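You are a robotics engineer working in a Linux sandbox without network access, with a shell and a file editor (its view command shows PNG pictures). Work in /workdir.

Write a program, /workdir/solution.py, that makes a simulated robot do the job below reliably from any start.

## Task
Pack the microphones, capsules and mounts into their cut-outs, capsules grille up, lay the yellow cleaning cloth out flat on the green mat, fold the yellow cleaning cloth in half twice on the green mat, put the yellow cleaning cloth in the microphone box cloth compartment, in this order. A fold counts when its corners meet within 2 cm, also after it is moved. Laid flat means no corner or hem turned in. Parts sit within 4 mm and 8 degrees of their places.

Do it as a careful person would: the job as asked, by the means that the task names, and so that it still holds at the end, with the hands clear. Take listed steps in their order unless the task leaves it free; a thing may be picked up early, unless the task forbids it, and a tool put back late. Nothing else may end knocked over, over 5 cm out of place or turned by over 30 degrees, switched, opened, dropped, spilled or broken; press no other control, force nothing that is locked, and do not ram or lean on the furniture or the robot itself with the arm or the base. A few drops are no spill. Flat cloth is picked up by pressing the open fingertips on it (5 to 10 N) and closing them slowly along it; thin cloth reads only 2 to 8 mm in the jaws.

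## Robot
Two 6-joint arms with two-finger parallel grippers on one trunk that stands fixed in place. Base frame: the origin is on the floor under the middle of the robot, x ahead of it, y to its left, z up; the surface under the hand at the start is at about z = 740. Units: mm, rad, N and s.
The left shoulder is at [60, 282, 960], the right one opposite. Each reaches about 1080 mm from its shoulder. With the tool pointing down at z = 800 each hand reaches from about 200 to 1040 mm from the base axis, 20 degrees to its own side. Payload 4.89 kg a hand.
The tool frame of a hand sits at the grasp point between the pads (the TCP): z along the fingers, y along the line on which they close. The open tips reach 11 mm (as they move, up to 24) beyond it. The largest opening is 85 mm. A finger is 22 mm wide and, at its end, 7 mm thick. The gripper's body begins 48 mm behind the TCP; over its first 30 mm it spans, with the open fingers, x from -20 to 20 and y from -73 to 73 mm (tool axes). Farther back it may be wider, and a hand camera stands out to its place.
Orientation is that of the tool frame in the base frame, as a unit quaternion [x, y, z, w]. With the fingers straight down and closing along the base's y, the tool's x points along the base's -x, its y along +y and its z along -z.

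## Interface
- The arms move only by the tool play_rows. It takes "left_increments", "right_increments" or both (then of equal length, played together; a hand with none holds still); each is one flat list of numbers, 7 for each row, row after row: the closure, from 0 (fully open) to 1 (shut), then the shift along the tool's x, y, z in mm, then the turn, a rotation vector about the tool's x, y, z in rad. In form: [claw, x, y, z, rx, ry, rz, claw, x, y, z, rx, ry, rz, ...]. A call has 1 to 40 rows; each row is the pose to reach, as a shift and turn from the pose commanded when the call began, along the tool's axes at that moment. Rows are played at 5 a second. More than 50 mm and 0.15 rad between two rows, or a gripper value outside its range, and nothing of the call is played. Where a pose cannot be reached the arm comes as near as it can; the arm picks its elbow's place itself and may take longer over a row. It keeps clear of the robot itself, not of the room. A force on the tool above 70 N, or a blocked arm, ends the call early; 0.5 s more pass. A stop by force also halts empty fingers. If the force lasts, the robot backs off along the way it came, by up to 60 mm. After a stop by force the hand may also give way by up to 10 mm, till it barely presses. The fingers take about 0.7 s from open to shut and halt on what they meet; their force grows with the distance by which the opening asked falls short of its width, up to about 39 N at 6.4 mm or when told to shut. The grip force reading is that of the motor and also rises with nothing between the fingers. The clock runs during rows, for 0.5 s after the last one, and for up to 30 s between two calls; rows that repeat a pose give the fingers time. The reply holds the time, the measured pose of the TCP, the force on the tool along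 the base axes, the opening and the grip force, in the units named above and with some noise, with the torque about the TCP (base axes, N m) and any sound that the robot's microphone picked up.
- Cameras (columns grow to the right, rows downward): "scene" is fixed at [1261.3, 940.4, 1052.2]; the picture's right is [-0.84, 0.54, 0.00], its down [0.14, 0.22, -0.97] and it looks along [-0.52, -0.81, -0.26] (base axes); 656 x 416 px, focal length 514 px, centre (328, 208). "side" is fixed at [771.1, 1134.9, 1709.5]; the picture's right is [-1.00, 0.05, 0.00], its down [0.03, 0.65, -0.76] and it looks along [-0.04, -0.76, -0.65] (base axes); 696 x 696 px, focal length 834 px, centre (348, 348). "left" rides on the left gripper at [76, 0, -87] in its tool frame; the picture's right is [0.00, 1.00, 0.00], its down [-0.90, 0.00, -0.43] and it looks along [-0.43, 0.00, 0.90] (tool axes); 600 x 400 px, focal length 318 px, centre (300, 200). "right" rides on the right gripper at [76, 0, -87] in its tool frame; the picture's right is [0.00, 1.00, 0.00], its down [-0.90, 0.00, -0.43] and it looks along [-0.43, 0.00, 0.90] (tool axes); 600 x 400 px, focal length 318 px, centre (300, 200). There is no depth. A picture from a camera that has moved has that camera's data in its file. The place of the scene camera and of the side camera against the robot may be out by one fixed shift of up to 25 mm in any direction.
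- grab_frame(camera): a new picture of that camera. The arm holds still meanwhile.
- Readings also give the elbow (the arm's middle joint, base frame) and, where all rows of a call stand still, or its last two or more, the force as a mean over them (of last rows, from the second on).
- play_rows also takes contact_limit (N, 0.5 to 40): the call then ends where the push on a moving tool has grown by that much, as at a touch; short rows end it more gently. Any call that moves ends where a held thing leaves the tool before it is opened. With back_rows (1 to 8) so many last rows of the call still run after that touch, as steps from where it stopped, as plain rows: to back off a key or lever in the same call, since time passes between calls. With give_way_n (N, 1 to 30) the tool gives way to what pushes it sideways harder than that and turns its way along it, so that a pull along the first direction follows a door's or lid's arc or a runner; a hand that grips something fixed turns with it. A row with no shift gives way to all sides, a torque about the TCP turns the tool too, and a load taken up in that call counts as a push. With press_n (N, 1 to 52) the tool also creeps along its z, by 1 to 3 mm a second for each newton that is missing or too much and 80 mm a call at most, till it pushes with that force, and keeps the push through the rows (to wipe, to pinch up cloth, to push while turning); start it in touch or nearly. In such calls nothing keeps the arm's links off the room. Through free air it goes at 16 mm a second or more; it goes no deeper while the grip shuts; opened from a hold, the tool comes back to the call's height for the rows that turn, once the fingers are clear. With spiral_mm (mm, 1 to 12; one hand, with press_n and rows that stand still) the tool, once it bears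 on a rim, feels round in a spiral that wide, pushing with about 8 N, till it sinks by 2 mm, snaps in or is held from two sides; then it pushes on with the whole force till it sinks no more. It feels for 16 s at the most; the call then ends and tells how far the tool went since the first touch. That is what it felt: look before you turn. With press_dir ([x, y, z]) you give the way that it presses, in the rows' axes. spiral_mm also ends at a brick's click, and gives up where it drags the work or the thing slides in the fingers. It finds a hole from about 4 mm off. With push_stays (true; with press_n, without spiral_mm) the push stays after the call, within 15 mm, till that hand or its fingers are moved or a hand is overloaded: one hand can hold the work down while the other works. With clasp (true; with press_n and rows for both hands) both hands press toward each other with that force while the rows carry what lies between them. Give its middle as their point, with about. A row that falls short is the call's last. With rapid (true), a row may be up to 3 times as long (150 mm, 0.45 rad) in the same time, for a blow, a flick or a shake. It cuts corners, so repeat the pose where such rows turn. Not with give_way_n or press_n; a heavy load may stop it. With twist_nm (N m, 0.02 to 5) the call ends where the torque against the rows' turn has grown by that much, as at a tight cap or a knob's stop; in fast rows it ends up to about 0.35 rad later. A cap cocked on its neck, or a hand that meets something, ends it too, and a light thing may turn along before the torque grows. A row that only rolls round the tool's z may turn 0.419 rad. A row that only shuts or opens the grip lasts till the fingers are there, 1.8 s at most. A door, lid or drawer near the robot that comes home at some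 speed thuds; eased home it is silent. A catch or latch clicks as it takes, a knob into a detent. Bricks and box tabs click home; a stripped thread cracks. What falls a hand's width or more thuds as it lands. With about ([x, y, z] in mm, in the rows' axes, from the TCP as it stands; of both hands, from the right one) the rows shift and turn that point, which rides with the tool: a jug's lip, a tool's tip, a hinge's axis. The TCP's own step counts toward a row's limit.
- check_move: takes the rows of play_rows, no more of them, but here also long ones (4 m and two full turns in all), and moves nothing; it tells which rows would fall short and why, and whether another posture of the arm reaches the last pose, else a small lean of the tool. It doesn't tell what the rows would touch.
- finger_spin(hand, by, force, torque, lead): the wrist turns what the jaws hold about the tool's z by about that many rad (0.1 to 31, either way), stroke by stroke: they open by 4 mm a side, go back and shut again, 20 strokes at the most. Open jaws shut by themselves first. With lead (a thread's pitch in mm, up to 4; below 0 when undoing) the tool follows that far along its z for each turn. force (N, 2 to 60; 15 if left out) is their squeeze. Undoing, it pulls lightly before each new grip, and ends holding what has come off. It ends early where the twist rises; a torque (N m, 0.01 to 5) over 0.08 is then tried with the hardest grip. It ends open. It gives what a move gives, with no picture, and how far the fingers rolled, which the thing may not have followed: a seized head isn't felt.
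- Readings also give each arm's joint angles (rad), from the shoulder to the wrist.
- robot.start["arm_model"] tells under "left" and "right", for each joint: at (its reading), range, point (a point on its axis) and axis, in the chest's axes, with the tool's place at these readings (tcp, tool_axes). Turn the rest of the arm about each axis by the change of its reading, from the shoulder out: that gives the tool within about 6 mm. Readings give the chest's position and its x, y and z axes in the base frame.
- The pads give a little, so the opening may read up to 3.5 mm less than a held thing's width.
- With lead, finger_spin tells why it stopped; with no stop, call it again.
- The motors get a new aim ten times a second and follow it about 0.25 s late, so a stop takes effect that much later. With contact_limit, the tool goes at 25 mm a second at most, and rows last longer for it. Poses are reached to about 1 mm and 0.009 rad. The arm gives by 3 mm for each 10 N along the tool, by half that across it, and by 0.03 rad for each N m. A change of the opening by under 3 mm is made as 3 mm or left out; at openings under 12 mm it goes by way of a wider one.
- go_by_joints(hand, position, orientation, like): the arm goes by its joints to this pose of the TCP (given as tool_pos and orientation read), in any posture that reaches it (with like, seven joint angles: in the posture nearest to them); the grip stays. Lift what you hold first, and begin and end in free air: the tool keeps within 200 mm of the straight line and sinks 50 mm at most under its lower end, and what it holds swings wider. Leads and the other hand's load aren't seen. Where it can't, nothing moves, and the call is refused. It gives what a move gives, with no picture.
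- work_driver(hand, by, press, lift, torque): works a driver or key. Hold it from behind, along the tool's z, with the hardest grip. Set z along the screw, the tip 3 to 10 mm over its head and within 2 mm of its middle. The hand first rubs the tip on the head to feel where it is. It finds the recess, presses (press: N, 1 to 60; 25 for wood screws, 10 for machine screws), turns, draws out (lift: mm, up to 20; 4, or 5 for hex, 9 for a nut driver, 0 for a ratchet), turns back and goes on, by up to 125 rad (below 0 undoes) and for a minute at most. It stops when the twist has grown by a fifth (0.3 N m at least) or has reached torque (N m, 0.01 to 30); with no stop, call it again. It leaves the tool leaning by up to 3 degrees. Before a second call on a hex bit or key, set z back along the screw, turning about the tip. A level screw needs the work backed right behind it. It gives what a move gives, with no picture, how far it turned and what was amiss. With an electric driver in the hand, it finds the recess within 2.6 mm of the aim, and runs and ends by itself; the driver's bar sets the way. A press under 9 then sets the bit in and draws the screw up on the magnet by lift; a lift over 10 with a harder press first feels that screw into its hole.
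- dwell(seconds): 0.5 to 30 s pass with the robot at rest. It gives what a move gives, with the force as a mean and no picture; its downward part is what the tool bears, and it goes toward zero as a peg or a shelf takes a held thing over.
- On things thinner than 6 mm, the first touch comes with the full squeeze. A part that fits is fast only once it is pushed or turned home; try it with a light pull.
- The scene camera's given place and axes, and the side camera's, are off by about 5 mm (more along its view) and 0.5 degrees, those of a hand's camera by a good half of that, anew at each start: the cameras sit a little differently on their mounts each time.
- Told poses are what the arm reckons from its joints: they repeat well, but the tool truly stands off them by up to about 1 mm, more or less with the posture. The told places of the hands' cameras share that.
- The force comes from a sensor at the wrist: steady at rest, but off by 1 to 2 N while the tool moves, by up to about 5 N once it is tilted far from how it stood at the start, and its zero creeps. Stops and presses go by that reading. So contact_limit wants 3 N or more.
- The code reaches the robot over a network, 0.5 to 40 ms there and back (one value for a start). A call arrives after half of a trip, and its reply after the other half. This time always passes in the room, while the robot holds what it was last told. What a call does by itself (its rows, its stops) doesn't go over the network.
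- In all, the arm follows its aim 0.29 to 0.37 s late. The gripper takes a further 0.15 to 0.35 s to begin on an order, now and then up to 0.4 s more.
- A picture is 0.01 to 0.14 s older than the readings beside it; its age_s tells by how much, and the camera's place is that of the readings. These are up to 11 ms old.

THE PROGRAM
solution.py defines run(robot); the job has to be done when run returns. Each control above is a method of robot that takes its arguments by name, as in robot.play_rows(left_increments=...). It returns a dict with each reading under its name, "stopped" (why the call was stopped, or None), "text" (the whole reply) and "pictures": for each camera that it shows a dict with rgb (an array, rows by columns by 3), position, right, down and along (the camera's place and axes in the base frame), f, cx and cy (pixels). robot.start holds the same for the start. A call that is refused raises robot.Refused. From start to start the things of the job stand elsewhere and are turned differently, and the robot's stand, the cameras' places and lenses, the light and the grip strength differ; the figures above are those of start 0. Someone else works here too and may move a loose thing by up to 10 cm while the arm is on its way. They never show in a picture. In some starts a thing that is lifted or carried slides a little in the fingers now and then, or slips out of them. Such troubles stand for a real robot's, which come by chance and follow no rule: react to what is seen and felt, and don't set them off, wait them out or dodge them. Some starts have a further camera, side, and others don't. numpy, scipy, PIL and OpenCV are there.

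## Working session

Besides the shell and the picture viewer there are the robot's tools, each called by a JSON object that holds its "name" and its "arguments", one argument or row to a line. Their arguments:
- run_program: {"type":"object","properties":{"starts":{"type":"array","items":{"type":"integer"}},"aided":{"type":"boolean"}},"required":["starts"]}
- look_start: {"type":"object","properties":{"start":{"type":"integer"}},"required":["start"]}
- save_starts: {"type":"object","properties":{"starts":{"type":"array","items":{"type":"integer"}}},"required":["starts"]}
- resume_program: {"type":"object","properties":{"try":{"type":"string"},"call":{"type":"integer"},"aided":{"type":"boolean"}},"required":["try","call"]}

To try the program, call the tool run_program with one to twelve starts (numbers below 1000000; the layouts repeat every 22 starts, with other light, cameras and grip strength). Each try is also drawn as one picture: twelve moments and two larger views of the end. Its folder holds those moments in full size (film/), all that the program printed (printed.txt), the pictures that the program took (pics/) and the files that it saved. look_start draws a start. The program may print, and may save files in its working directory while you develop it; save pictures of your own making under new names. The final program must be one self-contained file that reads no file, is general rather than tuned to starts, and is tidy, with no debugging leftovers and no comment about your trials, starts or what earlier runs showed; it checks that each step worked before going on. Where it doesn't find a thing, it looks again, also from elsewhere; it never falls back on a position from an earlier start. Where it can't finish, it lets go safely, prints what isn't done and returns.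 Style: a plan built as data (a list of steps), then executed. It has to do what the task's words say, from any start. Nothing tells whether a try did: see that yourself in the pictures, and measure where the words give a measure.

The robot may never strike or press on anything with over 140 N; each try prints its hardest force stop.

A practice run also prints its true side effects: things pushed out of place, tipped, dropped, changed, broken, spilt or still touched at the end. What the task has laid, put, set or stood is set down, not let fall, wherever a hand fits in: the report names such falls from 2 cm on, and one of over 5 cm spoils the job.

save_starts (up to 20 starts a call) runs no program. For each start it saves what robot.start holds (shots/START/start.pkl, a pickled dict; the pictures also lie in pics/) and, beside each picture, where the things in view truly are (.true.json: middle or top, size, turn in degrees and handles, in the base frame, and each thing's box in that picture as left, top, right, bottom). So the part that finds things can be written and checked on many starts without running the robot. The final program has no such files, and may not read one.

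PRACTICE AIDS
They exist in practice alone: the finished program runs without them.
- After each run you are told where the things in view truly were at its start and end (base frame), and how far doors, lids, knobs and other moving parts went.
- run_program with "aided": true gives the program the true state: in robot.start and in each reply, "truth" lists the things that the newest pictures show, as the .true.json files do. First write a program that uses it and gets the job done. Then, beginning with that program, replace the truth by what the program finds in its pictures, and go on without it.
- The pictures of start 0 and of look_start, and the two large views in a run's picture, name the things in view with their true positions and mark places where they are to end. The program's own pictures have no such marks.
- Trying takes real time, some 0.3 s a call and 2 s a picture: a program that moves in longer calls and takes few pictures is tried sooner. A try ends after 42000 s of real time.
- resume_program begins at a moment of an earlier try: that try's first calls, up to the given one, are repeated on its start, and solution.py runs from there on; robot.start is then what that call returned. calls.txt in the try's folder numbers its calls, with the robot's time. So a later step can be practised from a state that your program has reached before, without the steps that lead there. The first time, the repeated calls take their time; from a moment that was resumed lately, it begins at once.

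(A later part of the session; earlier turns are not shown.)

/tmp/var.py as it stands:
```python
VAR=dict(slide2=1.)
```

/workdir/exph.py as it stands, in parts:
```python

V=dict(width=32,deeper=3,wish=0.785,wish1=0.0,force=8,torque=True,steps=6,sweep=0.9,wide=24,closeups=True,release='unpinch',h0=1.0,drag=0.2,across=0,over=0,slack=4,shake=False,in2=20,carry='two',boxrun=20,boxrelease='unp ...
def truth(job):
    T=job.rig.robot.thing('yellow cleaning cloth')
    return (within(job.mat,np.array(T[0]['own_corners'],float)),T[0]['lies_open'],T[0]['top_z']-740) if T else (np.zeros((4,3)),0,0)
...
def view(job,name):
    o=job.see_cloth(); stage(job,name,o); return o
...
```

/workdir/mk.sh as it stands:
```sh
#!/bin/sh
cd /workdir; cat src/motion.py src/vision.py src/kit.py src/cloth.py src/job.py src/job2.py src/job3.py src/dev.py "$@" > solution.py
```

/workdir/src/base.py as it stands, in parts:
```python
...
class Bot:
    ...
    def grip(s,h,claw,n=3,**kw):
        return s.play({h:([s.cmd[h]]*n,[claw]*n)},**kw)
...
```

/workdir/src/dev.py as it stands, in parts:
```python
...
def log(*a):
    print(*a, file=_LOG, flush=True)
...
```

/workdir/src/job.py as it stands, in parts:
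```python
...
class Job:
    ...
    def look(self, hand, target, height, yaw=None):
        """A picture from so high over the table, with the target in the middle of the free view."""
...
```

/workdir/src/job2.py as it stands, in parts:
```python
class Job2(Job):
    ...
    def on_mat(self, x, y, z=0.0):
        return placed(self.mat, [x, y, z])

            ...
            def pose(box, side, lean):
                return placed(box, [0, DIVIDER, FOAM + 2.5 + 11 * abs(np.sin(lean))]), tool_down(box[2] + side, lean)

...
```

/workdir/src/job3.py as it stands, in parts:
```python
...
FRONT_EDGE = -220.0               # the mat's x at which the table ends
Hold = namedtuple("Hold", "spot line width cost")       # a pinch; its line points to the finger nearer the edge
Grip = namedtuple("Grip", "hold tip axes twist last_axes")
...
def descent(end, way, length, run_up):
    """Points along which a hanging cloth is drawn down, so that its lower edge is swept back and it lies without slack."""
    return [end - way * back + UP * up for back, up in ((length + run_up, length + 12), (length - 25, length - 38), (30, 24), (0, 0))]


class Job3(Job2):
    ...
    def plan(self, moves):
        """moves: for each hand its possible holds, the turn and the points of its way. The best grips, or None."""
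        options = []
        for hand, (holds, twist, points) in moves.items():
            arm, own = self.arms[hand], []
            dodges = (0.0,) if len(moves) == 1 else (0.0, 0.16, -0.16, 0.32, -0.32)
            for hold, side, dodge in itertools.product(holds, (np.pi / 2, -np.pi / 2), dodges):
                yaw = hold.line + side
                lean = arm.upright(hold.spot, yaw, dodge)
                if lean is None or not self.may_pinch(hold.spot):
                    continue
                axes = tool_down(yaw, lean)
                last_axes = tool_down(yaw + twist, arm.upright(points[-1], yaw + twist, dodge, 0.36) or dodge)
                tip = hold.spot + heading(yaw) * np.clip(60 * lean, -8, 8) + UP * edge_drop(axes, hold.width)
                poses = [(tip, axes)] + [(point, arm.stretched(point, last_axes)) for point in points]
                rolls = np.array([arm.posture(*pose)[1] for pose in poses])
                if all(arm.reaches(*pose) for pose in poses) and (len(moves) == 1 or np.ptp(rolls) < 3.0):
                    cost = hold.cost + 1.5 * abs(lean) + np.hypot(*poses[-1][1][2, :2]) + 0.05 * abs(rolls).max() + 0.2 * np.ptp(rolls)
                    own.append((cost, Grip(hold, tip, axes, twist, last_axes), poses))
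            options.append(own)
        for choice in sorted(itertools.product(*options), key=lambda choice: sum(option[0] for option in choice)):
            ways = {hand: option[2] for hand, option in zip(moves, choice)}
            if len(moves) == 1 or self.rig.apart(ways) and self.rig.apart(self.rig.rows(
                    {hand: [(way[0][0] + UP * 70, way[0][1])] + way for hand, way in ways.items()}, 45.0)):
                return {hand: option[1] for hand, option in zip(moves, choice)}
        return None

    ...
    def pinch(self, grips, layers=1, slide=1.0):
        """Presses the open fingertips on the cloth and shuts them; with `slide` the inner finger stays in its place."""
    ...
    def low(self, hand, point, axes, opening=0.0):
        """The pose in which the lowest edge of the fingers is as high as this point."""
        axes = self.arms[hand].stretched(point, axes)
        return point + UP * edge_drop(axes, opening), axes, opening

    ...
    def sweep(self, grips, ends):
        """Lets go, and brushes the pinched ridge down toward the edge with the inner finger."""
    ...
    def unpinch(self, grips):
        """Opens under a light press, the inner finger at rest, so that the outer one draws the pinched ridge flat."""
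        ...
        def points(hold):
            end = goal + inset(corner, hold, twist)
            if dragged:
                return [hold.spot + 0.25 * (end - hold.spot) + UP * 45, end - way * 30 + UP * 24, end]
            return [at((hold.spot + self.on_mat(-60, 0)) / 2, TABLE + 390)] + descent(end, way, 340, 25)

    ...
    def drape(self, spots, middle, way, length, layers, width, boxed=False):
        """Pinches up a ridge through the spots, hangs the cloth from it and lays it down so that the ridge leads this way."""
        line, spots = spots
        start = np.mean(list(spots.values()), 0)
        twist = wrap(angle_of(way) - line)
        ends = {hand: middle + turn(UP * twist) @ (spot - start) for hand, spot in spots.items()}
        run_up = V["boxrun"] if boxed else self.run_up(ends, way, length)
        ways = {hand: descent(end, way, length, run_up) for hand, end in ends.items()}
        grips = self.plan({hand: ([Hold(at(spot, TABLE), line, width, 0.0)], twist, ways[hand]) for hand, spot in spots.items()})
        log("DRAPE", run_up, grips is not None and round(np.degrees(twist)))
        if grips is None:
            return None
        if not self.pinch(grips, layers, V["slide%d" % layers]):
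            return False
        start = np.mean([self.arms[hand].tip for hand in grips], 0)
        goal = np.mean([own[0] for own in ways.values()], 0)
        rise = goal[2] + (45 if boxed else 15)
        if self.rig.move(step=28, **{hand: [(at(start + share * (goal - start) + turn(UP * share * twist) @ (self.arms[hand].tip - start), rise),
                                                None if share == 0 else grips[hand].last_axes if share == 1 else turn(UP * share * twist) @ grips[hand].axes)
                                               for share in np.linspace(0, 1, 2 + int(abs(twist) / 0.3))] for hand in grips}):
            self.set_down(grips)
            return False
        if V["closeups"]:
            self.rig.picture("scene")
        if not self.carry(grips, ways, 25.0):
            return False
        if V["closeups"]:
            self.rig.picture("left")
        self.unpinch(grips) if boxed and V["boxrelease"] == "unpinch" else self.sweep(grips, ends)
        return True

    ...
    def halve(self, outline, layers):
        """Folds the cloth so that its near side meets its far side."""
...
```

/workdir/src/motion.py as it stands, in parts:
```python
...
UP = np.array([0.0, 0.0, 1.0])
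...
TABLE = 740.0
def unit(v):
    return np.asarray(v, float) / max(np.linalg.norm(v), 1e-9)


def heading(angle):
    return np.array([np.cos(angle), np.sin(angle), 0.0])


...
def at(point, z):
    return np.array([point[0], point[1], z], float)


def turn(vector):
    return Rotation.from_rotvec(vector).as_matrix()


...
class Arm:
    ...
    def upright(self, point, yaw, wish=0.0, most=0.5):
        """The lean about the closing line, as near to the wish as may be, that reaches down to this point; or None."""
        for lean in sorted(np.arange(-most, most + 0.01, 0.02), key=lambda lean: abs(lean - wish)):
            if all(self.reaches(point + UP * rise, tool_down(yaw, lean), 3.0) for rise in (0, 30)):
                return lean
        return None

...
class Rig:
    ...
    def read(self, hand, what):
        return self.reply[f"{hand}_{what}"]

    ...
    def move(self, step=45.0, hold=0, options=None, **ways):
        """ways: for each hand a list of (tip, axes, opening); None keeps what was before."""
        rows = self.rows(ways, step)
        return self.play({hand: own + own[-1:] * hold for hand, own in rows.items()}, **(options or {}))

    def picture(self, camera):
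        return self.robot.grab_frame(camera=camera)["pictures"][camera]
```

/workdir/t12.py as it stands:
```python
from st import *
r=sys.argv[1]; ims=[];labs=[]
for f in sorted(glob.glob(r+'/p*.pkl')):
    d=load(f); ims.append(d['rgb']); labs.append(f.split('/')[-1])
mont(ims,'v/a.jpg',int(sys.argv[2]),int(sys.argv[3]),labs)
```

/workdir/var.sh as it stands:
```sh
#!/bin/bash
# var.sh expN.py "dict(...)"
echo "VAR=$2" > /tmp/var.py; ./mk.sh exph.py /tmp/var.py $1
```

```bash
cd /workdir && cat src/cloth.py src/job2.py
```

```text
# ---------------------------------------------------------------- the mat and the cloth

MAT_HALF = (185.0, 200.0)         # the mat's x points away from the robot, its y to the left
SIDE = 292.0                      # of the square cloth


def find_mat(picture, around):
    """Pose of the mat and the share of its edge that the picture confirms."""
    def pattern(x, y):
        beyond = np.maximum(abs(x) - MAT_HALF[0], abs(y) - MAT_HALF[1])
        return [(beyond < 0) - 3.0 * ((beyond > 0) & (beyond < 30)), -3.0 * (beyond < 0)]

    pose = match(picture, around, 250, 0.0, ("green", "wood"), pattern)
    if pose is None:
        return None, 0.0
    outline = np.array(rectangle((0, 0), MAT_HALF, 10, 20, (0, 0), "red"))
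    fits = [fit_outline([picture], outline, pose + [0, 0, yaw], (12, 6, 3))[:2] for yaw in (0, np.pi / 2)]
    pose, share = max(fits, key=lambda fit: fit[1])
    return pose + [0, 0, np.pi * (heading(pose[2]) @ at(pose, 0) < 0)], share


def yellow_area(picture, around, half=450.0, height=1.0):
    """The outline of the largest yellow area as points 1 mm apart, and whether all of it is in sight."""
    chart = Chart(picture, np.r_[around[:2], 0.0], half, height, half / 450.0)
    found = blobs(ndimage.binary_opening(chart.shows("yellow"), iterations=2), 1500)
    ground = chart.shows("green") | chart.shows("wood")
    if not found or not ground.any():
        return None, False
    red, green, blue = np.moveaxis(chart.hue, 2, 0)
    pale = chart.seen & (green - blue > np.median((green - blue)[ground]) + 0.05) & (red - green < 0.8 * (green - blue))
    pale = ndimage.binary_closing(pale & ndimage.binary_dilation(found[0], iterations=40), iterations=2)
    mask = blobs(pale | found[0], 1)[0]
    contour = max(cv2.findContours(mask.astype(np.uint8), cv2.RETR_EXTERNAL, cv2.CHAIN_APPROX_NONE)[0], key=len)
    points = chart.point(ndimage.gaussian_filter1d(contour[::-1, 0].astype(float), 1.0, axis=0, mode="wrap"))
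    way = np.r_[0, np.cumsum(np.linalg.norm(np.diff(points, axis=0), axis=1))]
    points = np.stack([np.interp(np.arange(way[-1]), way, axis) for axis in points.T], 1)
    return points, not (mask & ~ndimage.binary_erosion(chart.seen, iterations=3)).any()


def bare_table(picture, mat, box):
    """A chart round the mat, and its cells on which nothing but the box stands."""
    chart = Chart(picture, mat, 760.0, 0.0, 2.0)
    wood, light, warmth = chart.shows("wood"), chart.rgb.sum(2), cv2.blur(chart.hue[..., 0] - chart.hue[..., 2], (3, 3))
    beside = wood & (clearance(chart.points, box, BOX_HALF) < 100)
    bare = wood & (light > 0.5 * np.median(light[beside])) & (warmth > 0.7 * np.median(warmth[beside]))
    bare |= clearance(chart.points, mat, MAT_HALF) < 8
    solid = placed(box, [(x * BOX_HALF[0], y * BOX_HALF[1], z) for x in (-1, 1) for y in (-1, 1) for z in (0, RIM + 8)])
    hull = cv2.convexHull(chart.cell(on_level(picture, project(picture, solid), TABLE)).round().astype(np.int32))
    hidden = cv2.fillConvexPoly(np.zeros(bare.shape, np.uint8), hull, 1)
    return chart, bare & ~chart.shows("yellow") | ndimage.binary_dilation(hidden, iterations=4)


Corner = namedtuple("Corner", "point out angle gap hems lengths")


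def straight_run(points):
    """A point on, the direction of and the length of the straight line with which these points begin."""
    best = None
    for count in range(20, len(points), 4):
        part = points[5:count]
        middle = part.mean(0)
        along = np.linalg.svd(part - middle, full_matrices=False)[2][0]
        if best and abs((part - middle) @ np.cross(UP, along)).max() > 1.5 + 0.012 * count:
            break
        if count <= 40:
            line = middle, along * np.sign(along @ (part[-1] - part[0]))
        best = (*line, float(count))
    return best


def corners_of(outline):
    """The outline's tips; `gap` tells by how much a tip falls short of the point where its two sides meet."""
    before, after = np.roll(outline, 16, 0) - outline, np.roll(outline, -16, 0) - outline
    bend = np.pi - np.arctan2(np.cross(after, before)[:, 2], (after * before).sum(1)) % (2 * np.pi)
    corners = []
    for index in np.flatnonzero((bend > 0.6) & (bend == ndimage.maximum_filter1d(bend, 25, mode="wrap"))):
        ahead = np.roll(outline, -index, 0)
        (first, one, long_one), (second, other, long_other) = (straight_run(way[:330]) for way in (ahead, ahead[::-1]))
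        meet = first + one * np.cross(second - first, other)[2] / max(np.cross(one, other)[2], 0.2)
        out = unit(np.cross(other - one, UP)) * -1.0
        gap = (meet - ahead[0]) @ out
        point = meet if np.linalg.norm(meet - ahead[0]) < 5 else ahead[0]
        corners.append(Corner(point, out, np.arccos(np.clip(one @ other, -1, 1)), gap, (one, other), (long_one, long_other)))
    return corners


def edge_point(path, distance, sense):
    """The first point of the outline, walked in this sense, that lies so far from its beginning, as a tip that is no corner."""
    index = int(np.argmax(np.linalg.norm(path - path[0], axis=1) > distance))
    along = sense * unit(path[(index + 15) % len(path)] - path[index - 15])
    return Corner(path[index], np.cross(along, UP), np.pi, 0.0, (along, -along), (0.0, 0.0))


def trueness(corner):
    """From 0 to 1: how much the tip looks like a corner of the cloth itself."""
    square = np.exp(-((corner.angle - np.pi / 2) / 0.3) ** 2)
    sharp = np.exp(-(max(corner.gap - 2.0, 0.0) / 3.0) ** 2)
    return square * sharp * np.sqrt(np.minimum(corner.lengths, 80).sum() / 160)


def area_of(outline):
    return abs(np.cross(outline - outline[0], np.roll(outline, 1, 0) - outline[0])[:, 2].sum()) / 2


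def quadrangle(outline, mat):
    """Corners where the sides of an open or folded cloth meet: near right, far right, far left and near left."""
    flat = within(mat, outline)[:, :2]
    rough = cv2.boxPoints(cv2.minAreaRect(np.float32(flat)))
    rough = rough[np.argsort([angle_of(point - rough.mean(0)) for point in rough])]
    lines = []
    for start, end in zip(np.roll(rough, 1, 0), rough):
        length = np.linalg.norm(end - start)
        along, off = ((flat - start) @ axis for axis in (unit(end - start), unit(end - start)[::-1] * [-1, 1]))
        near = flat[(abs(along - length / 2) < length / 2 - 15) & (abs(off) < 45)]
        dx, dy, x, y = cv2.fitLine(np.float32(near if len(near) > 10 else [start, end]), cv2.DIST_HUBER, 1.5, 0.01, 0.01).ravel()
        lines.append(np.cross([x, y, 1.0], [x + dx, y + dy, 1.0]))
    meets = np.cross(lines, np.roll(lines, -1, 0))
    points = placed(mat, np.c_[meets[:, :2] / meets[:, 2:], np.zeros(4)])
    corners = []
    for point, *others in zip(points, np.roll(points, -1, 0), np.roll(points, 1, 0)):
        hems = [unit(other - point) for other in others]
        out = -unit(hems[0] + hems[1])
        corners.append(Corner(point, out, np.arccos(hems[0] @ hems[1]), -((outline - point) @ out).max(),
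                              hems, [np.linalg.norm(other - point) for other in others]))
    return corners


class Job2(Job):
    mat = None
    cloth = None
    home = None

    def on_mat(self, x, y, z=0.0):
        return placed(self.mat, [x, y, z])

    def locate_mat(self):
        for picture in self.scan():
            chart = Chart(picture, np.array([650.0, 0, 0]), 700.0, 0.0, 5.0)
            for green in blobs(chart.shows("green"), 400)[:1]:
                around = chart.points[green].mean(0)
                mat, share = find_mat(self.look("left", around, 560), around)
                log("mat", mat, share)
                if share > 0.45:
                    self.mat = mat
                    return
        raise Halt("the mat is not to be seen")

    # ------------------------------------------------------------ moving the box

    def parking(self):
        """The nearest pose for the box, over bare table, that leaves the mat free and the compartment within reach."""
        bare = False
        for y in (-500, -230):
            picture = self.look("right", self.on_mat(100, y), 520, self.mat[2] + np.pi / 2)
            chart, seen = bare_table(picture, self.mat, self.box)
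            bare = bare | seen
        room = chart.scale * ndimage.distance_transform_edt(~ndimage.binary_propagation(
            ndimage.binary_opening(~bare, np.ones((2, 1))) | ndimage.binary_opening(~bare, np.ones((1, 2))), mask=~bare))
        rim = np.c_[np.array(rectangle((0, 0), BOX_HALF, 0, 25, (0, 0), "red"))[:, :2], np.zeros(44)]
        shifts = np.array([self.on_mat(x, y) - self.on_mat(0, 0) for x in range(-300, 451, 15) for y in range(-330, 100, 15)])
        best, least = None, np.inf
        for twist in np.radians(np.arange(-60, 61, 10)):
            def swept(points, share):
                return placed(self.box + [0, 0, share * twist], points) + share * shifts[:, None]

            cost = np.linalg.norm(shifts, axis=1) + 200 * abs(twist)
            for share in (0.25, 0.5, 0.75, 1.0):
                cells = chart.cell(swept(rim, share))
                cost += 20 * np.maximum(14 * min(1, 2 * share) - sample(room.astype(np.float32), cells), 0).sum(1)
            x, y, _ = np.moveaxis(within(self.mat, swept(rim, 1.0)), 2, 0)
            cost += 10 * np.maximum(np.minimum(y + 238, 250 - x), 0).max(1)
            middle = swept([[0, COMPARTMENT, 0]], 1.0)[:, 0, :2]
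            cost += 3 * sum(np.maximum(np.linalg.norm(middle - arm.base[:2], axis=1) - 820, 0) for arm in self.arms.values())
            if cost.min() < least:
                best, least = self.box + np.r_[shifts[cost.argmin(), :2], twist], cost.min()
        log("parking", within(self.mat, at(best, 0))[:2], (best - self.box)[:2], np.degrees(best[2] - self.box[2]), least)
        return best

    def shift_box(self, goal, tolerance):
        """Slides the box by its divider to this pose."""
        for attempt in range(5):
            self.inspect(attempt)
            goal = np.r_[goal[:2], self.box[2] + wrap(goal[2] - self.box[2])]
            miss = np.linalg.norm((goal - self.box)[:2]) + 150 * abs(goal[2] - self.box[2])
            log("box miss", miss)
            if miss < tolerance:
                return

            def pose(box, side, lean):
                return placed(box, [0, DIVIDER, FOAM + 2.5 + 11 * abs(np.sin(lean))]), tool_down(box[2] + side, lean)

            choices = []
            for hand, arm in self.arms.items():
                for side in (0, np.pi):
                    for lean in np.arange(-0.5, 0.51, 0.05):
                        poses = [pose(self.box + share * (goal - self.box), side, lean) for share in (0, 0.33, 0.67, 1)]
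                        rolls = np.array([arm.posture(*each)[1] for each in poses])
                        if np.ptp(rolls) < 2.5 and all(arm.reaches(tip + UP * rise, axes, 6) for tip, axes in poses for rise in (0, 55)):
                            choices.append((6 * abs(lean) + 0.1 * abs(rolls).max() + 0.8 * (hand not in self.errors), hand, side, lean))
            if not choices:
                break
            _, hand, side, lean = min(choices)
            tip, axes = pose(self.box, side, lean)
            self.go(hand, at(tip, TABLE + HOVER), axes)
            if hand in self.errors and not self.track_box(self.picture(hand)):
                continue
            tip, axes = pose(self.box, side, lean)
            self.must(self.rig.move(step=10, hold=1, **{hand: [(at(tip, TABLE + 48), axes, 24.0)]}))
            if not self.rig.move(options={"contact_limit": 5}, **{hand: [(tip,)]}):
                self.rig.move(**{hand: [(None, None, 0.0)]})
                if 1.0 < self.rig.read(hand, "opening") < 8.0:
                    self.rig.move(step=12, hold=1, **{hand: [pose(goal, side, lean)]})
                    self.box = goal
            self.let_go(hand, 24.0)
        raise Halt("the box does not come to its place")

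    # ------------------------------------------------------------ taking and laying the cloth

    def see_cloth(self):
        """The outline of the whole cloth, seen from above."""
        around = self.on_mat(0, 100) if self.cloth is None else self.cloth
        for attempt in range(6):
            yaw = self.mat[2] + (0.0, 0.7, -0.5)[attempt % 3]
            picture = self.look("left", around - 25 * heading(yaw), 540 + 25 * attempt, yaw)
            outline, whole = yellow_area(picture, around)
            if outline is None:
                around = self.on_mat(*[(0, 300), (200, 0), (-100, -200)][attempt % 3])
                continue
            self.cloth = (outline.min(0) + outline.max(0)) / 2
            if whole and np.linalg.norm(self.cloth - around) < 120:
                return outline
            around = self.cloth
        raise Halt("the cloth is not to be seen")
```

{"name": "resume_program", "arguments": {
  "try": "018_start1",
  "call": 174,
  "aided": true
}}

```text
start 1: the program ran to its end; ended at 373 s after 15 calls; force stops 0; side effects: none; picture: runs/020_start1/film.png
truly, at the start (base frame, mm): microphone box middle [725.0, 58.0, 754.0], turned -124.0 degrees; pencil microphone middle [788.0, 46.0, 758.0], turned -30.0 degrees; microphone capsule middle [730.0, -39.0, 762.0], turned 56.0 degrees; swivel mount middle [762.0, 100.0, 764.0], turned -38.0 degrees; pencil microphone middle [830.0, 9.0, 758.0], turned -37.0 degrees; microphone capsule middle [778.0, -71.0, 762.0], turned 56.0 degrees; swivel mount middle [715.0, 29.0, 764.0], turned -31.0 degrees; yellow cleaning cloth middle [1033.0, 603.0, 757.0], its own corners [[1017.0, 489.0, 741.0], [1040.0, 585.0, 740.0], [1072.0, 719.0, 743.0], [953.0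, 560.0, 742.0]], 29% lying open; green mat top [845.0, 350.0, 740.0], turned -135.0 degrees; microphone box cloth compartment top [777.0, 23.0, 748.0], turned -124.0 degrees; red jack plug middle [661.0, -234.0, 747.0], turned -135.0 degrees; blue jack plug middle [637.0, -258.0, 747.0], turned -135.0 degrees; red jack plug middle [687.0, -209.0, 747.0], turned -135.0 degrees; blue jack plug middle [612.0, -284.0, 747.0], turned -135.0 degrees; red jack lead middle [592.0, -140.0, 743.0]; blue jack lead middle [543.0, -189.0, 743.0]
truly, at the end (base frame, mm): microphone box middle [607.0, 68.0, 754.0], turned -134.0 degrees; pencil microphone middle [546.0, 190.0, 758.0], turned -44.0 degrees; microphone capsule middle [483.0, 124.0, 762.0], turned 44.0 degrees; swivel mount middle [492.0, 52.0, 764.0], turned -135.0 degrees; pencil microphone middle [583.0, 155.0, 759.0], turned -44.0 degrees; microphone capsule middle [518.0, 89.0, 762.0], turned 43.0 degrees; swivel mount middle [448.0, 94.0, 764.0], turned -135.0 degrees; yellow cleaning cloth middle [743.0, 242.0, 748.0], its own corners [[851.0, 270.0, 741.0], [835.0, 269.0, 741.0], [817.0, 214.0, 743.0], [799.0, 141.0, 749.0]], 32% lying open; green mat top [845.0, 350.0, 740.0], turned -135.0 degrees; microphone box cloth compartment top [653.0, 24.0, 748.0], turned -134.0 degrees; blue jack plug middle [612.0, -284.0, 747.0], turned -135.0 degrees; blue jack lead middle [543.0, -189.0, 743.0]; blue jack plug middle [637.0, -258.0, 747.0], turned -135.0 degrees; red jack plug middle [661.0, -234.0, 747.0], turned -135.0 degrees; red jack lead middle [592.0, -140.0, 743.0]
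```

```bash
cd /workdir; grep -v "^  #" runs/020_start1/log.txt | cut -c1-260; python3 t12.py runs/020_start1 3 600
```

```text
VAR {'slide2': 1.0}
STAGE {'name': 'fold1', 'pic': 1, 't': 344.1, 'true': [[128.0, -57.0, 15.0], [-160.0, -52.0, 8.0], [-169.0, -55.0, 1.0], [126.0, -57.0, 7.0]], 'open': 0.52, 'top': 15.0, 'area': 0.53, 'quad': [[-169.0, -200.0], [131.0, -202.0], [135.0, -54.0], [-169.0, -49.0]]
DRAPE 75 1
TORQUE {'left': (8.1, 0.021), 'right': (8.4, -0.054)}
PINCH 0 2 {'left': (1.9, 10.3, 0), 'right': (1.6, 33.6, 9)}
STAGE {'name': 'fold2', 'pic': 4, 't': 370.2, 'true': [[59.0, -52.0, 1.0], [48.0, -64.0, 1.0], [75.0, -116.0, 3.0], [113.0, -180.0, 9.0]], 'open': 0.32, 'top': 29.0, 'area': 0.336, 'quad': [[-84.0, -191.0], [114.0, -250.0], [73.0, -52.0], [-91.0, -45.0]], 'gap
SPREADOF 139.08630414242805
```

View /workdir/v/a.jpg

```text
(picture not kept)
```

```bash
cd /workdir && ./var.sh exp16.py "dict(force=20,width2=48)" && tail -8 solution.py | cut -c1-150 && grep -n "^VAR" solution.py
```

```text
    ok=job.stow(o); job.inspect(); stage(job,'stowed'); return ok
VAR=dict(force=20,width2=48)
def spreadof(job):
    c=truth(job)[0][:,:2]; return np.linalg.norm(c[:,None]-c,axis=2).max()
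def main(robot):
    job=Job3(robot); job.errors['left']=np.r_[-3.3,0.2,2.5,np.radians([-0.25,0.2,0.26])]; job.mat=np.r_[846.3,348.7,np.radians(-45)]; job.box=np.r_[60
    job.cloth=job.on_mat(-20,-120); V.update(VAR); log('VAR',VAR)
    o=view(job,'fold1'); job.halve(o,2); o=view(job,'fold2'); job.look('left',job.cloth,260,job.mat[2]); log('SPREADOF',spreadof(job))
1499:VAR=dict(force=20,width2=48)
```

{"name": "resume_program", "arguments": {
  "try": "018_start1",
  "call": 174,
  "aided": true
}}

```text
start 1: the program ran to its end; ended at 381 s after 15 calls; force stops 0; side effects: none; picture: runs/021_start1/film.png
truly, at the start (base frame, mm): microphone box middle [725.0, 58.0, 754.0], turned -124.0 degrees; pencil microphone middle [788.0, 46.0, 758.0], turned -30.0 degrees; microphone capsule middle [730.0, -39.0, 762.0], turned 56.0 degrees; swivel mount middle [762.0, 100.0, 764.0], turned -38.0 degrees; pencil microphone middle [830.0, 9.0, 758.0], turned -37.0 degrees; microphone capsule middle [778.0, -71.0, 762.0], turned 56.0 degrees; swivel mount middle [715.0, 29.0, 764.0], turned -31.0 degrees; yellow cleaning cloth middle [1033.0, 603.0, 757.0], its own corners [[1017.0, 489.0, 741.0], [1040.0, 585.0, 740.0], [1072.0, 719.0, 743.0], [953.0, 560.0, 742.0]], 29% lying open; green mat top [845.0, 350.0, 740.0], turned -135.0 degrees; microphone box cloth compartment top [777.0, 23.0, 748.0], turned -124.0 degrees; red jack plug middle [661.0, -234.0, 747.0], turned -135.0 degrees; blue jack plug middle [637.0, -258.0, 747.0], turned -135.0 degrees; red jack plug middle [687.0, -209.0, 747.0], turned -135.0 degrees; blue jack plug middle [612.0, -284.0, 747.0], turned -135.0 degrees; red jack lead middle [592.0, -140.0, 743.0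]; blue jack lead middle [543.0, -189.0, 743.0]
truly, at the end (base frame, mm): microphone box middle [607.0, 68.0, 754.0], turned -134.0 degrees; pencil microphone middle [546.0, 190.0, 758.0], turned -44.0 degrees; microphone capsule middle [483.0, 124.0, 762.0], turned 44.0 degrees; swivel mount middle [492.0, 52.0, 764.0], turned -135.0 degrees; pencil microphone middle [583.0, 155.0, 759.0], turned -44.0 degrees; microphone capsule middle [518.0, 89.0, 762.0], turned 43.0 degrees; swivel mount middle [448.0, 94.0, 764.0], turned -135.0 degrees; yellow cleaning cloth middle [744.0, 255.0, 746.0], its own corners [[845.0, 266.0, 743.0], [841.0, 275.0, 741.0], [819.0, 214.0, 741.0], [824.0, 195.0, 752.0]], 30% lying open; green mat top [845.0, 350.0, 740.0], turned -135.0 degrees; microphone box cloth compartment top [653.0, 24.0, 748.0], turned -134.0 degrees; blue jack plug middle [612.0, -284.0, 747.0], turned -135.0 degrees; blue jack lead middle [543.0, -189.0, 743.0]; blue jack plug middle [637.0, -258.0, 747.0], turned -135.0 degrees; red jack plug middle [661.0, -234.0, 747.0], turned -135.0 degrees; red jack lead middle [592.0, -140.0, 743.0]
```

```bash
cd /workdir; R=$(ls -d runs/* | tail -1); echo $R; cat $R/log.txt | cut -c1-230; python3 t12.py $R 3 600
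```

```text
runs/021_start1
VAR {'force': 20, 'width2': 48}
  #1 t=344.1 n=4 l [733.9, 291.1, 1186.6] F[-0.1, -0.6, 0.1] o85.1 g0.1
  #2 pic p001 left [[897, 218, 755], [696, 425, 748], [688, 429, 741], [895, 219, 747]] 0.52 755.0
STAGE {'name': 'fold1', 'pic': 1, 't': 344.1, 'true': [[128.0, -57.0, 15.0], [-160.0, -52.0, 8.0], [-169.0, -55.0, 1.0], [126.0, -57.0, 7.0]], 'open': 0.52, 'top': 15.0, 'area': 0.529, 'quad': [[-169.0, -200.0], [131.0, -202.0], [
DRAPE 75 1
  #3 t=349.3 n=21 l [783.5, 312.1, 766.3] F[0.1, 0.0, 0.2] o48.3 g0.1 r [704.7, 235.9, 768.3] F[0.3, -0.5, 0.0] o48.3 g0.0
  #4 t=351.0 n=5 l [784.2, 311.7, 762.6] F[-3.5, -2.1, 21.0] o49.9 g4.8 r [706.5, 238.1, 763.7] F[-1.6, -3.7, 17.9] o49.6 g4.0
TORQUE {'left': (21.0, -0.191), 'right': (17.9, 0.003)}
  #5 t=359.7 n=9 l [784.3, 311.7, 766.2] F[-2.0, 0.0, 21.2] o8.3 g5.5 r [707.5, 235.1, 766.8] F[2.8, -0.2, 19.9] o3.2 g23.9
  #6 t=361.6 n=3 l [782.7, 311.5, 767.5] F[0.2, 0.0, -0.4] o1.9 g21.8 r [706.6, 235.2, 767.1] F[1.3, -0.7, 3.9] o2.9 g23.2
PINCH 0 2 {'left': (1.9, 21.8, 0), 'right': (2.9, 23.2, 9)}
  #7 t=365.0 n=12 l [891.1, 203.1, 929.4] F[0.1, 0.3, -0.1] o1.9 g21.5 r [815.8, 126.6, 926.5] F[0.2, -0.4, 0.0] o2.9 g22.5
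  #8 pic p002 scene [[920, 195, 775], [888, 226, 777], [832, 190, 741], [868, 168, 741]] 0.1 919.0
  #9 t=368.5 n=14 l [749.6, 350.9, 772.0] F[-2.5, -3.2, 1.0] o1.9 g22.2 r [668.0, 270.4, 774.1] F[3.7, 1.6, 0.5] o3.2 g23.9
  #10 pic p003 left [[848, 262, 742], [842, 275, 741], [817, 216, 741], [825, 194, 752]] 0.27 768.0
  #11 t=372.9 n=12 l [720.0, 382.3, 847.8] F[0.0, 0.1, -0.2] o16.0 g0.1 r [636.4, 299.4, 847.9] F[0.1, -0.5, 0.1] o16.0 g0.1
  #12 t=377.6 n=20 l [738.7, 281.2, 1185.3] F[0.1, 0.0, 0.0] o85.1 g0.0 r [401.7, -378.4, 1063.0] F[0.2, -1.1, -0.3] o85.1 g0.1
  #13 pic p004 left [[845, 266, 743], [841, 275, 741], [819, 214, 741], [824, 195, 752]] 0.3 764.0
STAGE {'name': 'fold2', 'pic': 4, 't': 377.6, 'true': [[58.0, -59.0, 3.0], [48.0, -56.0, 1.0], [76.0, -115.0, 1.0], [93.0, -124.0, 12.0]], 'open': 0.3, 'top': 24.0, 'area': 0.307, 'quad': [[-92.0, -197.0], [77.0, -224.0], [70.0, -
  #14 t=380.5 n=10 l [771.0, 237.6, 906.3] F[-0.2, -0.1, 0.4] o85.1 g0.1
  #15 pic p005 left [[845, 266, 743], [841, 275, 741], [819, 214, 741], [824, 195, 752]] 0.3 764.0
SPREADOF 81.78630692236935
```

View /workdir/v/a.jpg

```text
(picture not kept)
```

```bash
cd /workdir
python3 - <<'E'
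s=open('src/job3.py').read()
s=s.replace('''Hold = namedtuple("Hold", "spot line width cost") ''','''Hold = namedtuple("Hold", "spot line width cost lean", defaults=[0.0, np.zeros(3)]) ''')
s=s.replace('''                lean = arm.upright(hold.spot, yaw, dodge)
''','''                wish = hold.lean @ heading(yaw)
                dodge += wish
                lean = arm.upright(hold.spot, yaw, dodge)
''')
s=s.replace("arm.upright(points[-1], yaw + twist, dodge, 0.36) or dodge)","arm.upright(points[-1], yaw + twist, dodge, max(0.36, abs(wish))) or dodge)")
s=s.replace("cost = hold.cost + 1.5 * abs(lean) + np.hypot(*poses[-1][1][2, :2])","cost = hold.cost + 1.5 * abs(lean - wish) + abs(np.hypot(*poses[-1][1][2, :2]) - abs(wish))")
s=s.replace('''        grips = self.plan({hand: ([Hold(at(spot, TABLE), line, width, 0.0)], twist, ways[hand]) for hand, spot in spots.items()})''',
'''        leans = {hand: unit(start - spot) * V["lean%d" % layers] for hand, spot in spots.items()}
        grips = self.plan({hand: ([Hold(at(spot, TABLE), line, width, 0.0, leans[hand])], twist, ways[hand]) for hand, spot in spots.items()})''')
s=s.replace('''        if not self.pinch(grips, layers, V["slide%d" % layers]):
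            return False
''','''        ends = {hand: middle + turn(UP * twist) @ at(grip.tip - start + V["taut"] * unit(spots[hand] - start), 0) for hand, grip in grips.items()}
        ways = {hand: descent(end, way, length, run_up) for hand, end in ends.items()}
        if not self.pinch(grips, layers, V["slide%d" % layers]):
            return False
        if V["closeups"] and layers > 1:
            self.rig.picture("left")
''')
s=s.replace('''        self.unpinch(grips) if boxed and V["boxrelease"] == "unpinch" else self.sweep(grips, ends)
''','''        self.last = grips, ends
        if layers == 2 and V["release2"] == "plain":
            opened = {hand: self.low(hand, ends[hand] + way * 13, grip.last_axes, 26.0) for hand, grip in grips.items()}
            self.rig.move(step=5, hold=1, **{hand: [pose] for hand, pose in opened.items()})
            self.rig.move(step=15, **{hand: [(pose[0] + UP * 70,)] for hand, pose in opened.items()})
        else:
            self.unpinch(grips) if boxed and V["boxrelease"] == "unpinch" else self.sweep(grips, ends)
''')
open('src/job3.py','w').write(s)
s=open('exph.py').read()
s=s.replace("in2r=17)","in2r=17,lean1=0.,lean2=0.,lean4=0.,taut=1.5,release2='sweep')")
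open('exph.py','w').write(s)
E
grep -n "grip_force" fake*.py | cut -c1-220
cat > exp16.py <<'E'
def spreadof(job):
    c=truth(job)[0][:,:2]; return np.linalg.norm(c[:,None]-c,axis=2).max()
def main(robot):
    job=Job3(robot); job.errors['left']=np.r_[-3.3,0.2,2.5,np.radians([-0.25,0.2,0.26])]; job.mat=np.r_[846.3,348.7,np.radians(-45)]; job.box=np.r_[607,68,np.radians(-134)]
    job.cloth=job.on_mat(-20,-120); V.update(VAR); log('VAR',VAR)
    o=view(job,'fold1'); job.halve(o,2); job.rig.picture('left'); job.rig.picture('right'); o=view(job,'fold2'); job.look('left',job.cloth,260,job.mat[2]); log('SPREADOF',spreadof(job))
E
./var.sh exp16.py "dict(lean2=0.44,in2=6,in2r=7,release2='plain')"; cat fake2.py | head -40
```

```text
"""Dry run: kinematic robot, painted world (table, mat, box taken from truth, polygon cloth)."""
import sys,os,runpy,pickle,numpy as np,cv2,dv
from fake import Fake,Rot
from lay import layout
from t7 import matpose
class Fake2(Fake):
    def __init__(s,n):
        s.start=pickle.load(open(f'/workdir/shots/{n}/start.pkl','rb')); L=layout(n); s.T=[t for v in L.values() for t in v]; s.start['truth']=s.T; s.cur=dict(s.start); s.t=0
        s.mat=matpose(L); b=L['microphone box'][0]; s.box=np.r_[b['centre'][:2],np.radians(b['yaw'])]
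        s.poly=np.array([(10,232),(-40,300),(-120,440),(-170,380),(-120,266)],float)
    def grab_frame(s,camera):
        p=dict(s.start['pictures'].get(camera,s.start['pictures']['scene']))
        if camera in('left','right'):
            A=Rot.from_quat(s.cur[camera+'_orientation']).as_matrix()
            p.update(position=s.cur[camera+'_tool_pos']+A@[76,0,-87],right=A[:,1],down=A@dv.unit([-.9,0,-.43]),along=A@dv.unit([-.43,0,.9]))
            w=dv.on_level(p,np.dstack(np.meshgrid(np.arange(600),np.arange(400))),740.); q=dv.within(s.mat,w); x,y=q[...,0],q[...,1]
            im=np.zeros((400,600,3),np.uint8); im[:]=(90,30,30); im[(x>-220)&(x<610)&(y>-655)]=(200,160,115)
            im[(abs(x)<185)&(abs(y)<200)]=(70,115,85); im[(x>90)&(x<300)&(y>-625)&(y<-505)]=(150,20,20)
            im[dv.clearance(w,s.box,dv.BOX_HALF)<0]=(40,50,90)
            M=np.zeros((1200,1200),np.uint8); cv2.fillPoly(M,[(s.poly+600).round().astype(np.int32)],255)
            im[dv.sample(M,q[...,:2]+600)>127]=(225,180,60); p['rgb']=im
        return {'pictures':{camera:p},'truth':s.T,'stopped':None}
def square(x0,y0,a=295,b=295): return np.array([(x0,y0),(x0+a,y0),(x0+a,y0+b),(x0,y0+b)],float)
if __name__=='__main__':
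  for n in sys.argv[1:]:
    f=Fake2(int(n)); os.makedirs('/tmp/f',exist_ok=True); os.chdir('/tmp/f'); os.environ['W']='4'
    src=open('/workdir/solution.py').read(); G={}; exec(compile(src,'/workdir/solution.py','exec'),G)
    J=G['Job2']
    def lb(j): j.box=f.box.copy()
    def cal(j,h): j.errors[h]=np.zeros(6)
    def insp(j,a=0): f.box=j.box; return j.look('left',j.box,340)
    J.locate_box=lb; J.calibrate=cal; J.inspect=insp; J.track_box=lambda j,p:True
    see=J.see_cloth; k=[0]; x0=-110 if n=='15' else -183
    polys=[f.poly,np.array([(x0+150,-205),(x0+260,-60),(x0+200,190),(x0+60,30)],float),square(x0+5,-180,270,280),square(x0,-192,292,292)]
    def see2(j):
        if k[0]<4: f.poly=polys[k[0]]
        k[0]+=1; return see(j)
    J.see_cloth=see2; to=J.turn_over
    def to2(j,g,goals,layers,low=True):
        f.poly=square(x0,-192,146,292) if layers==1 else square(x0,-46 if low else -201,146,146); return to(j,g,goals,layers,low)
```

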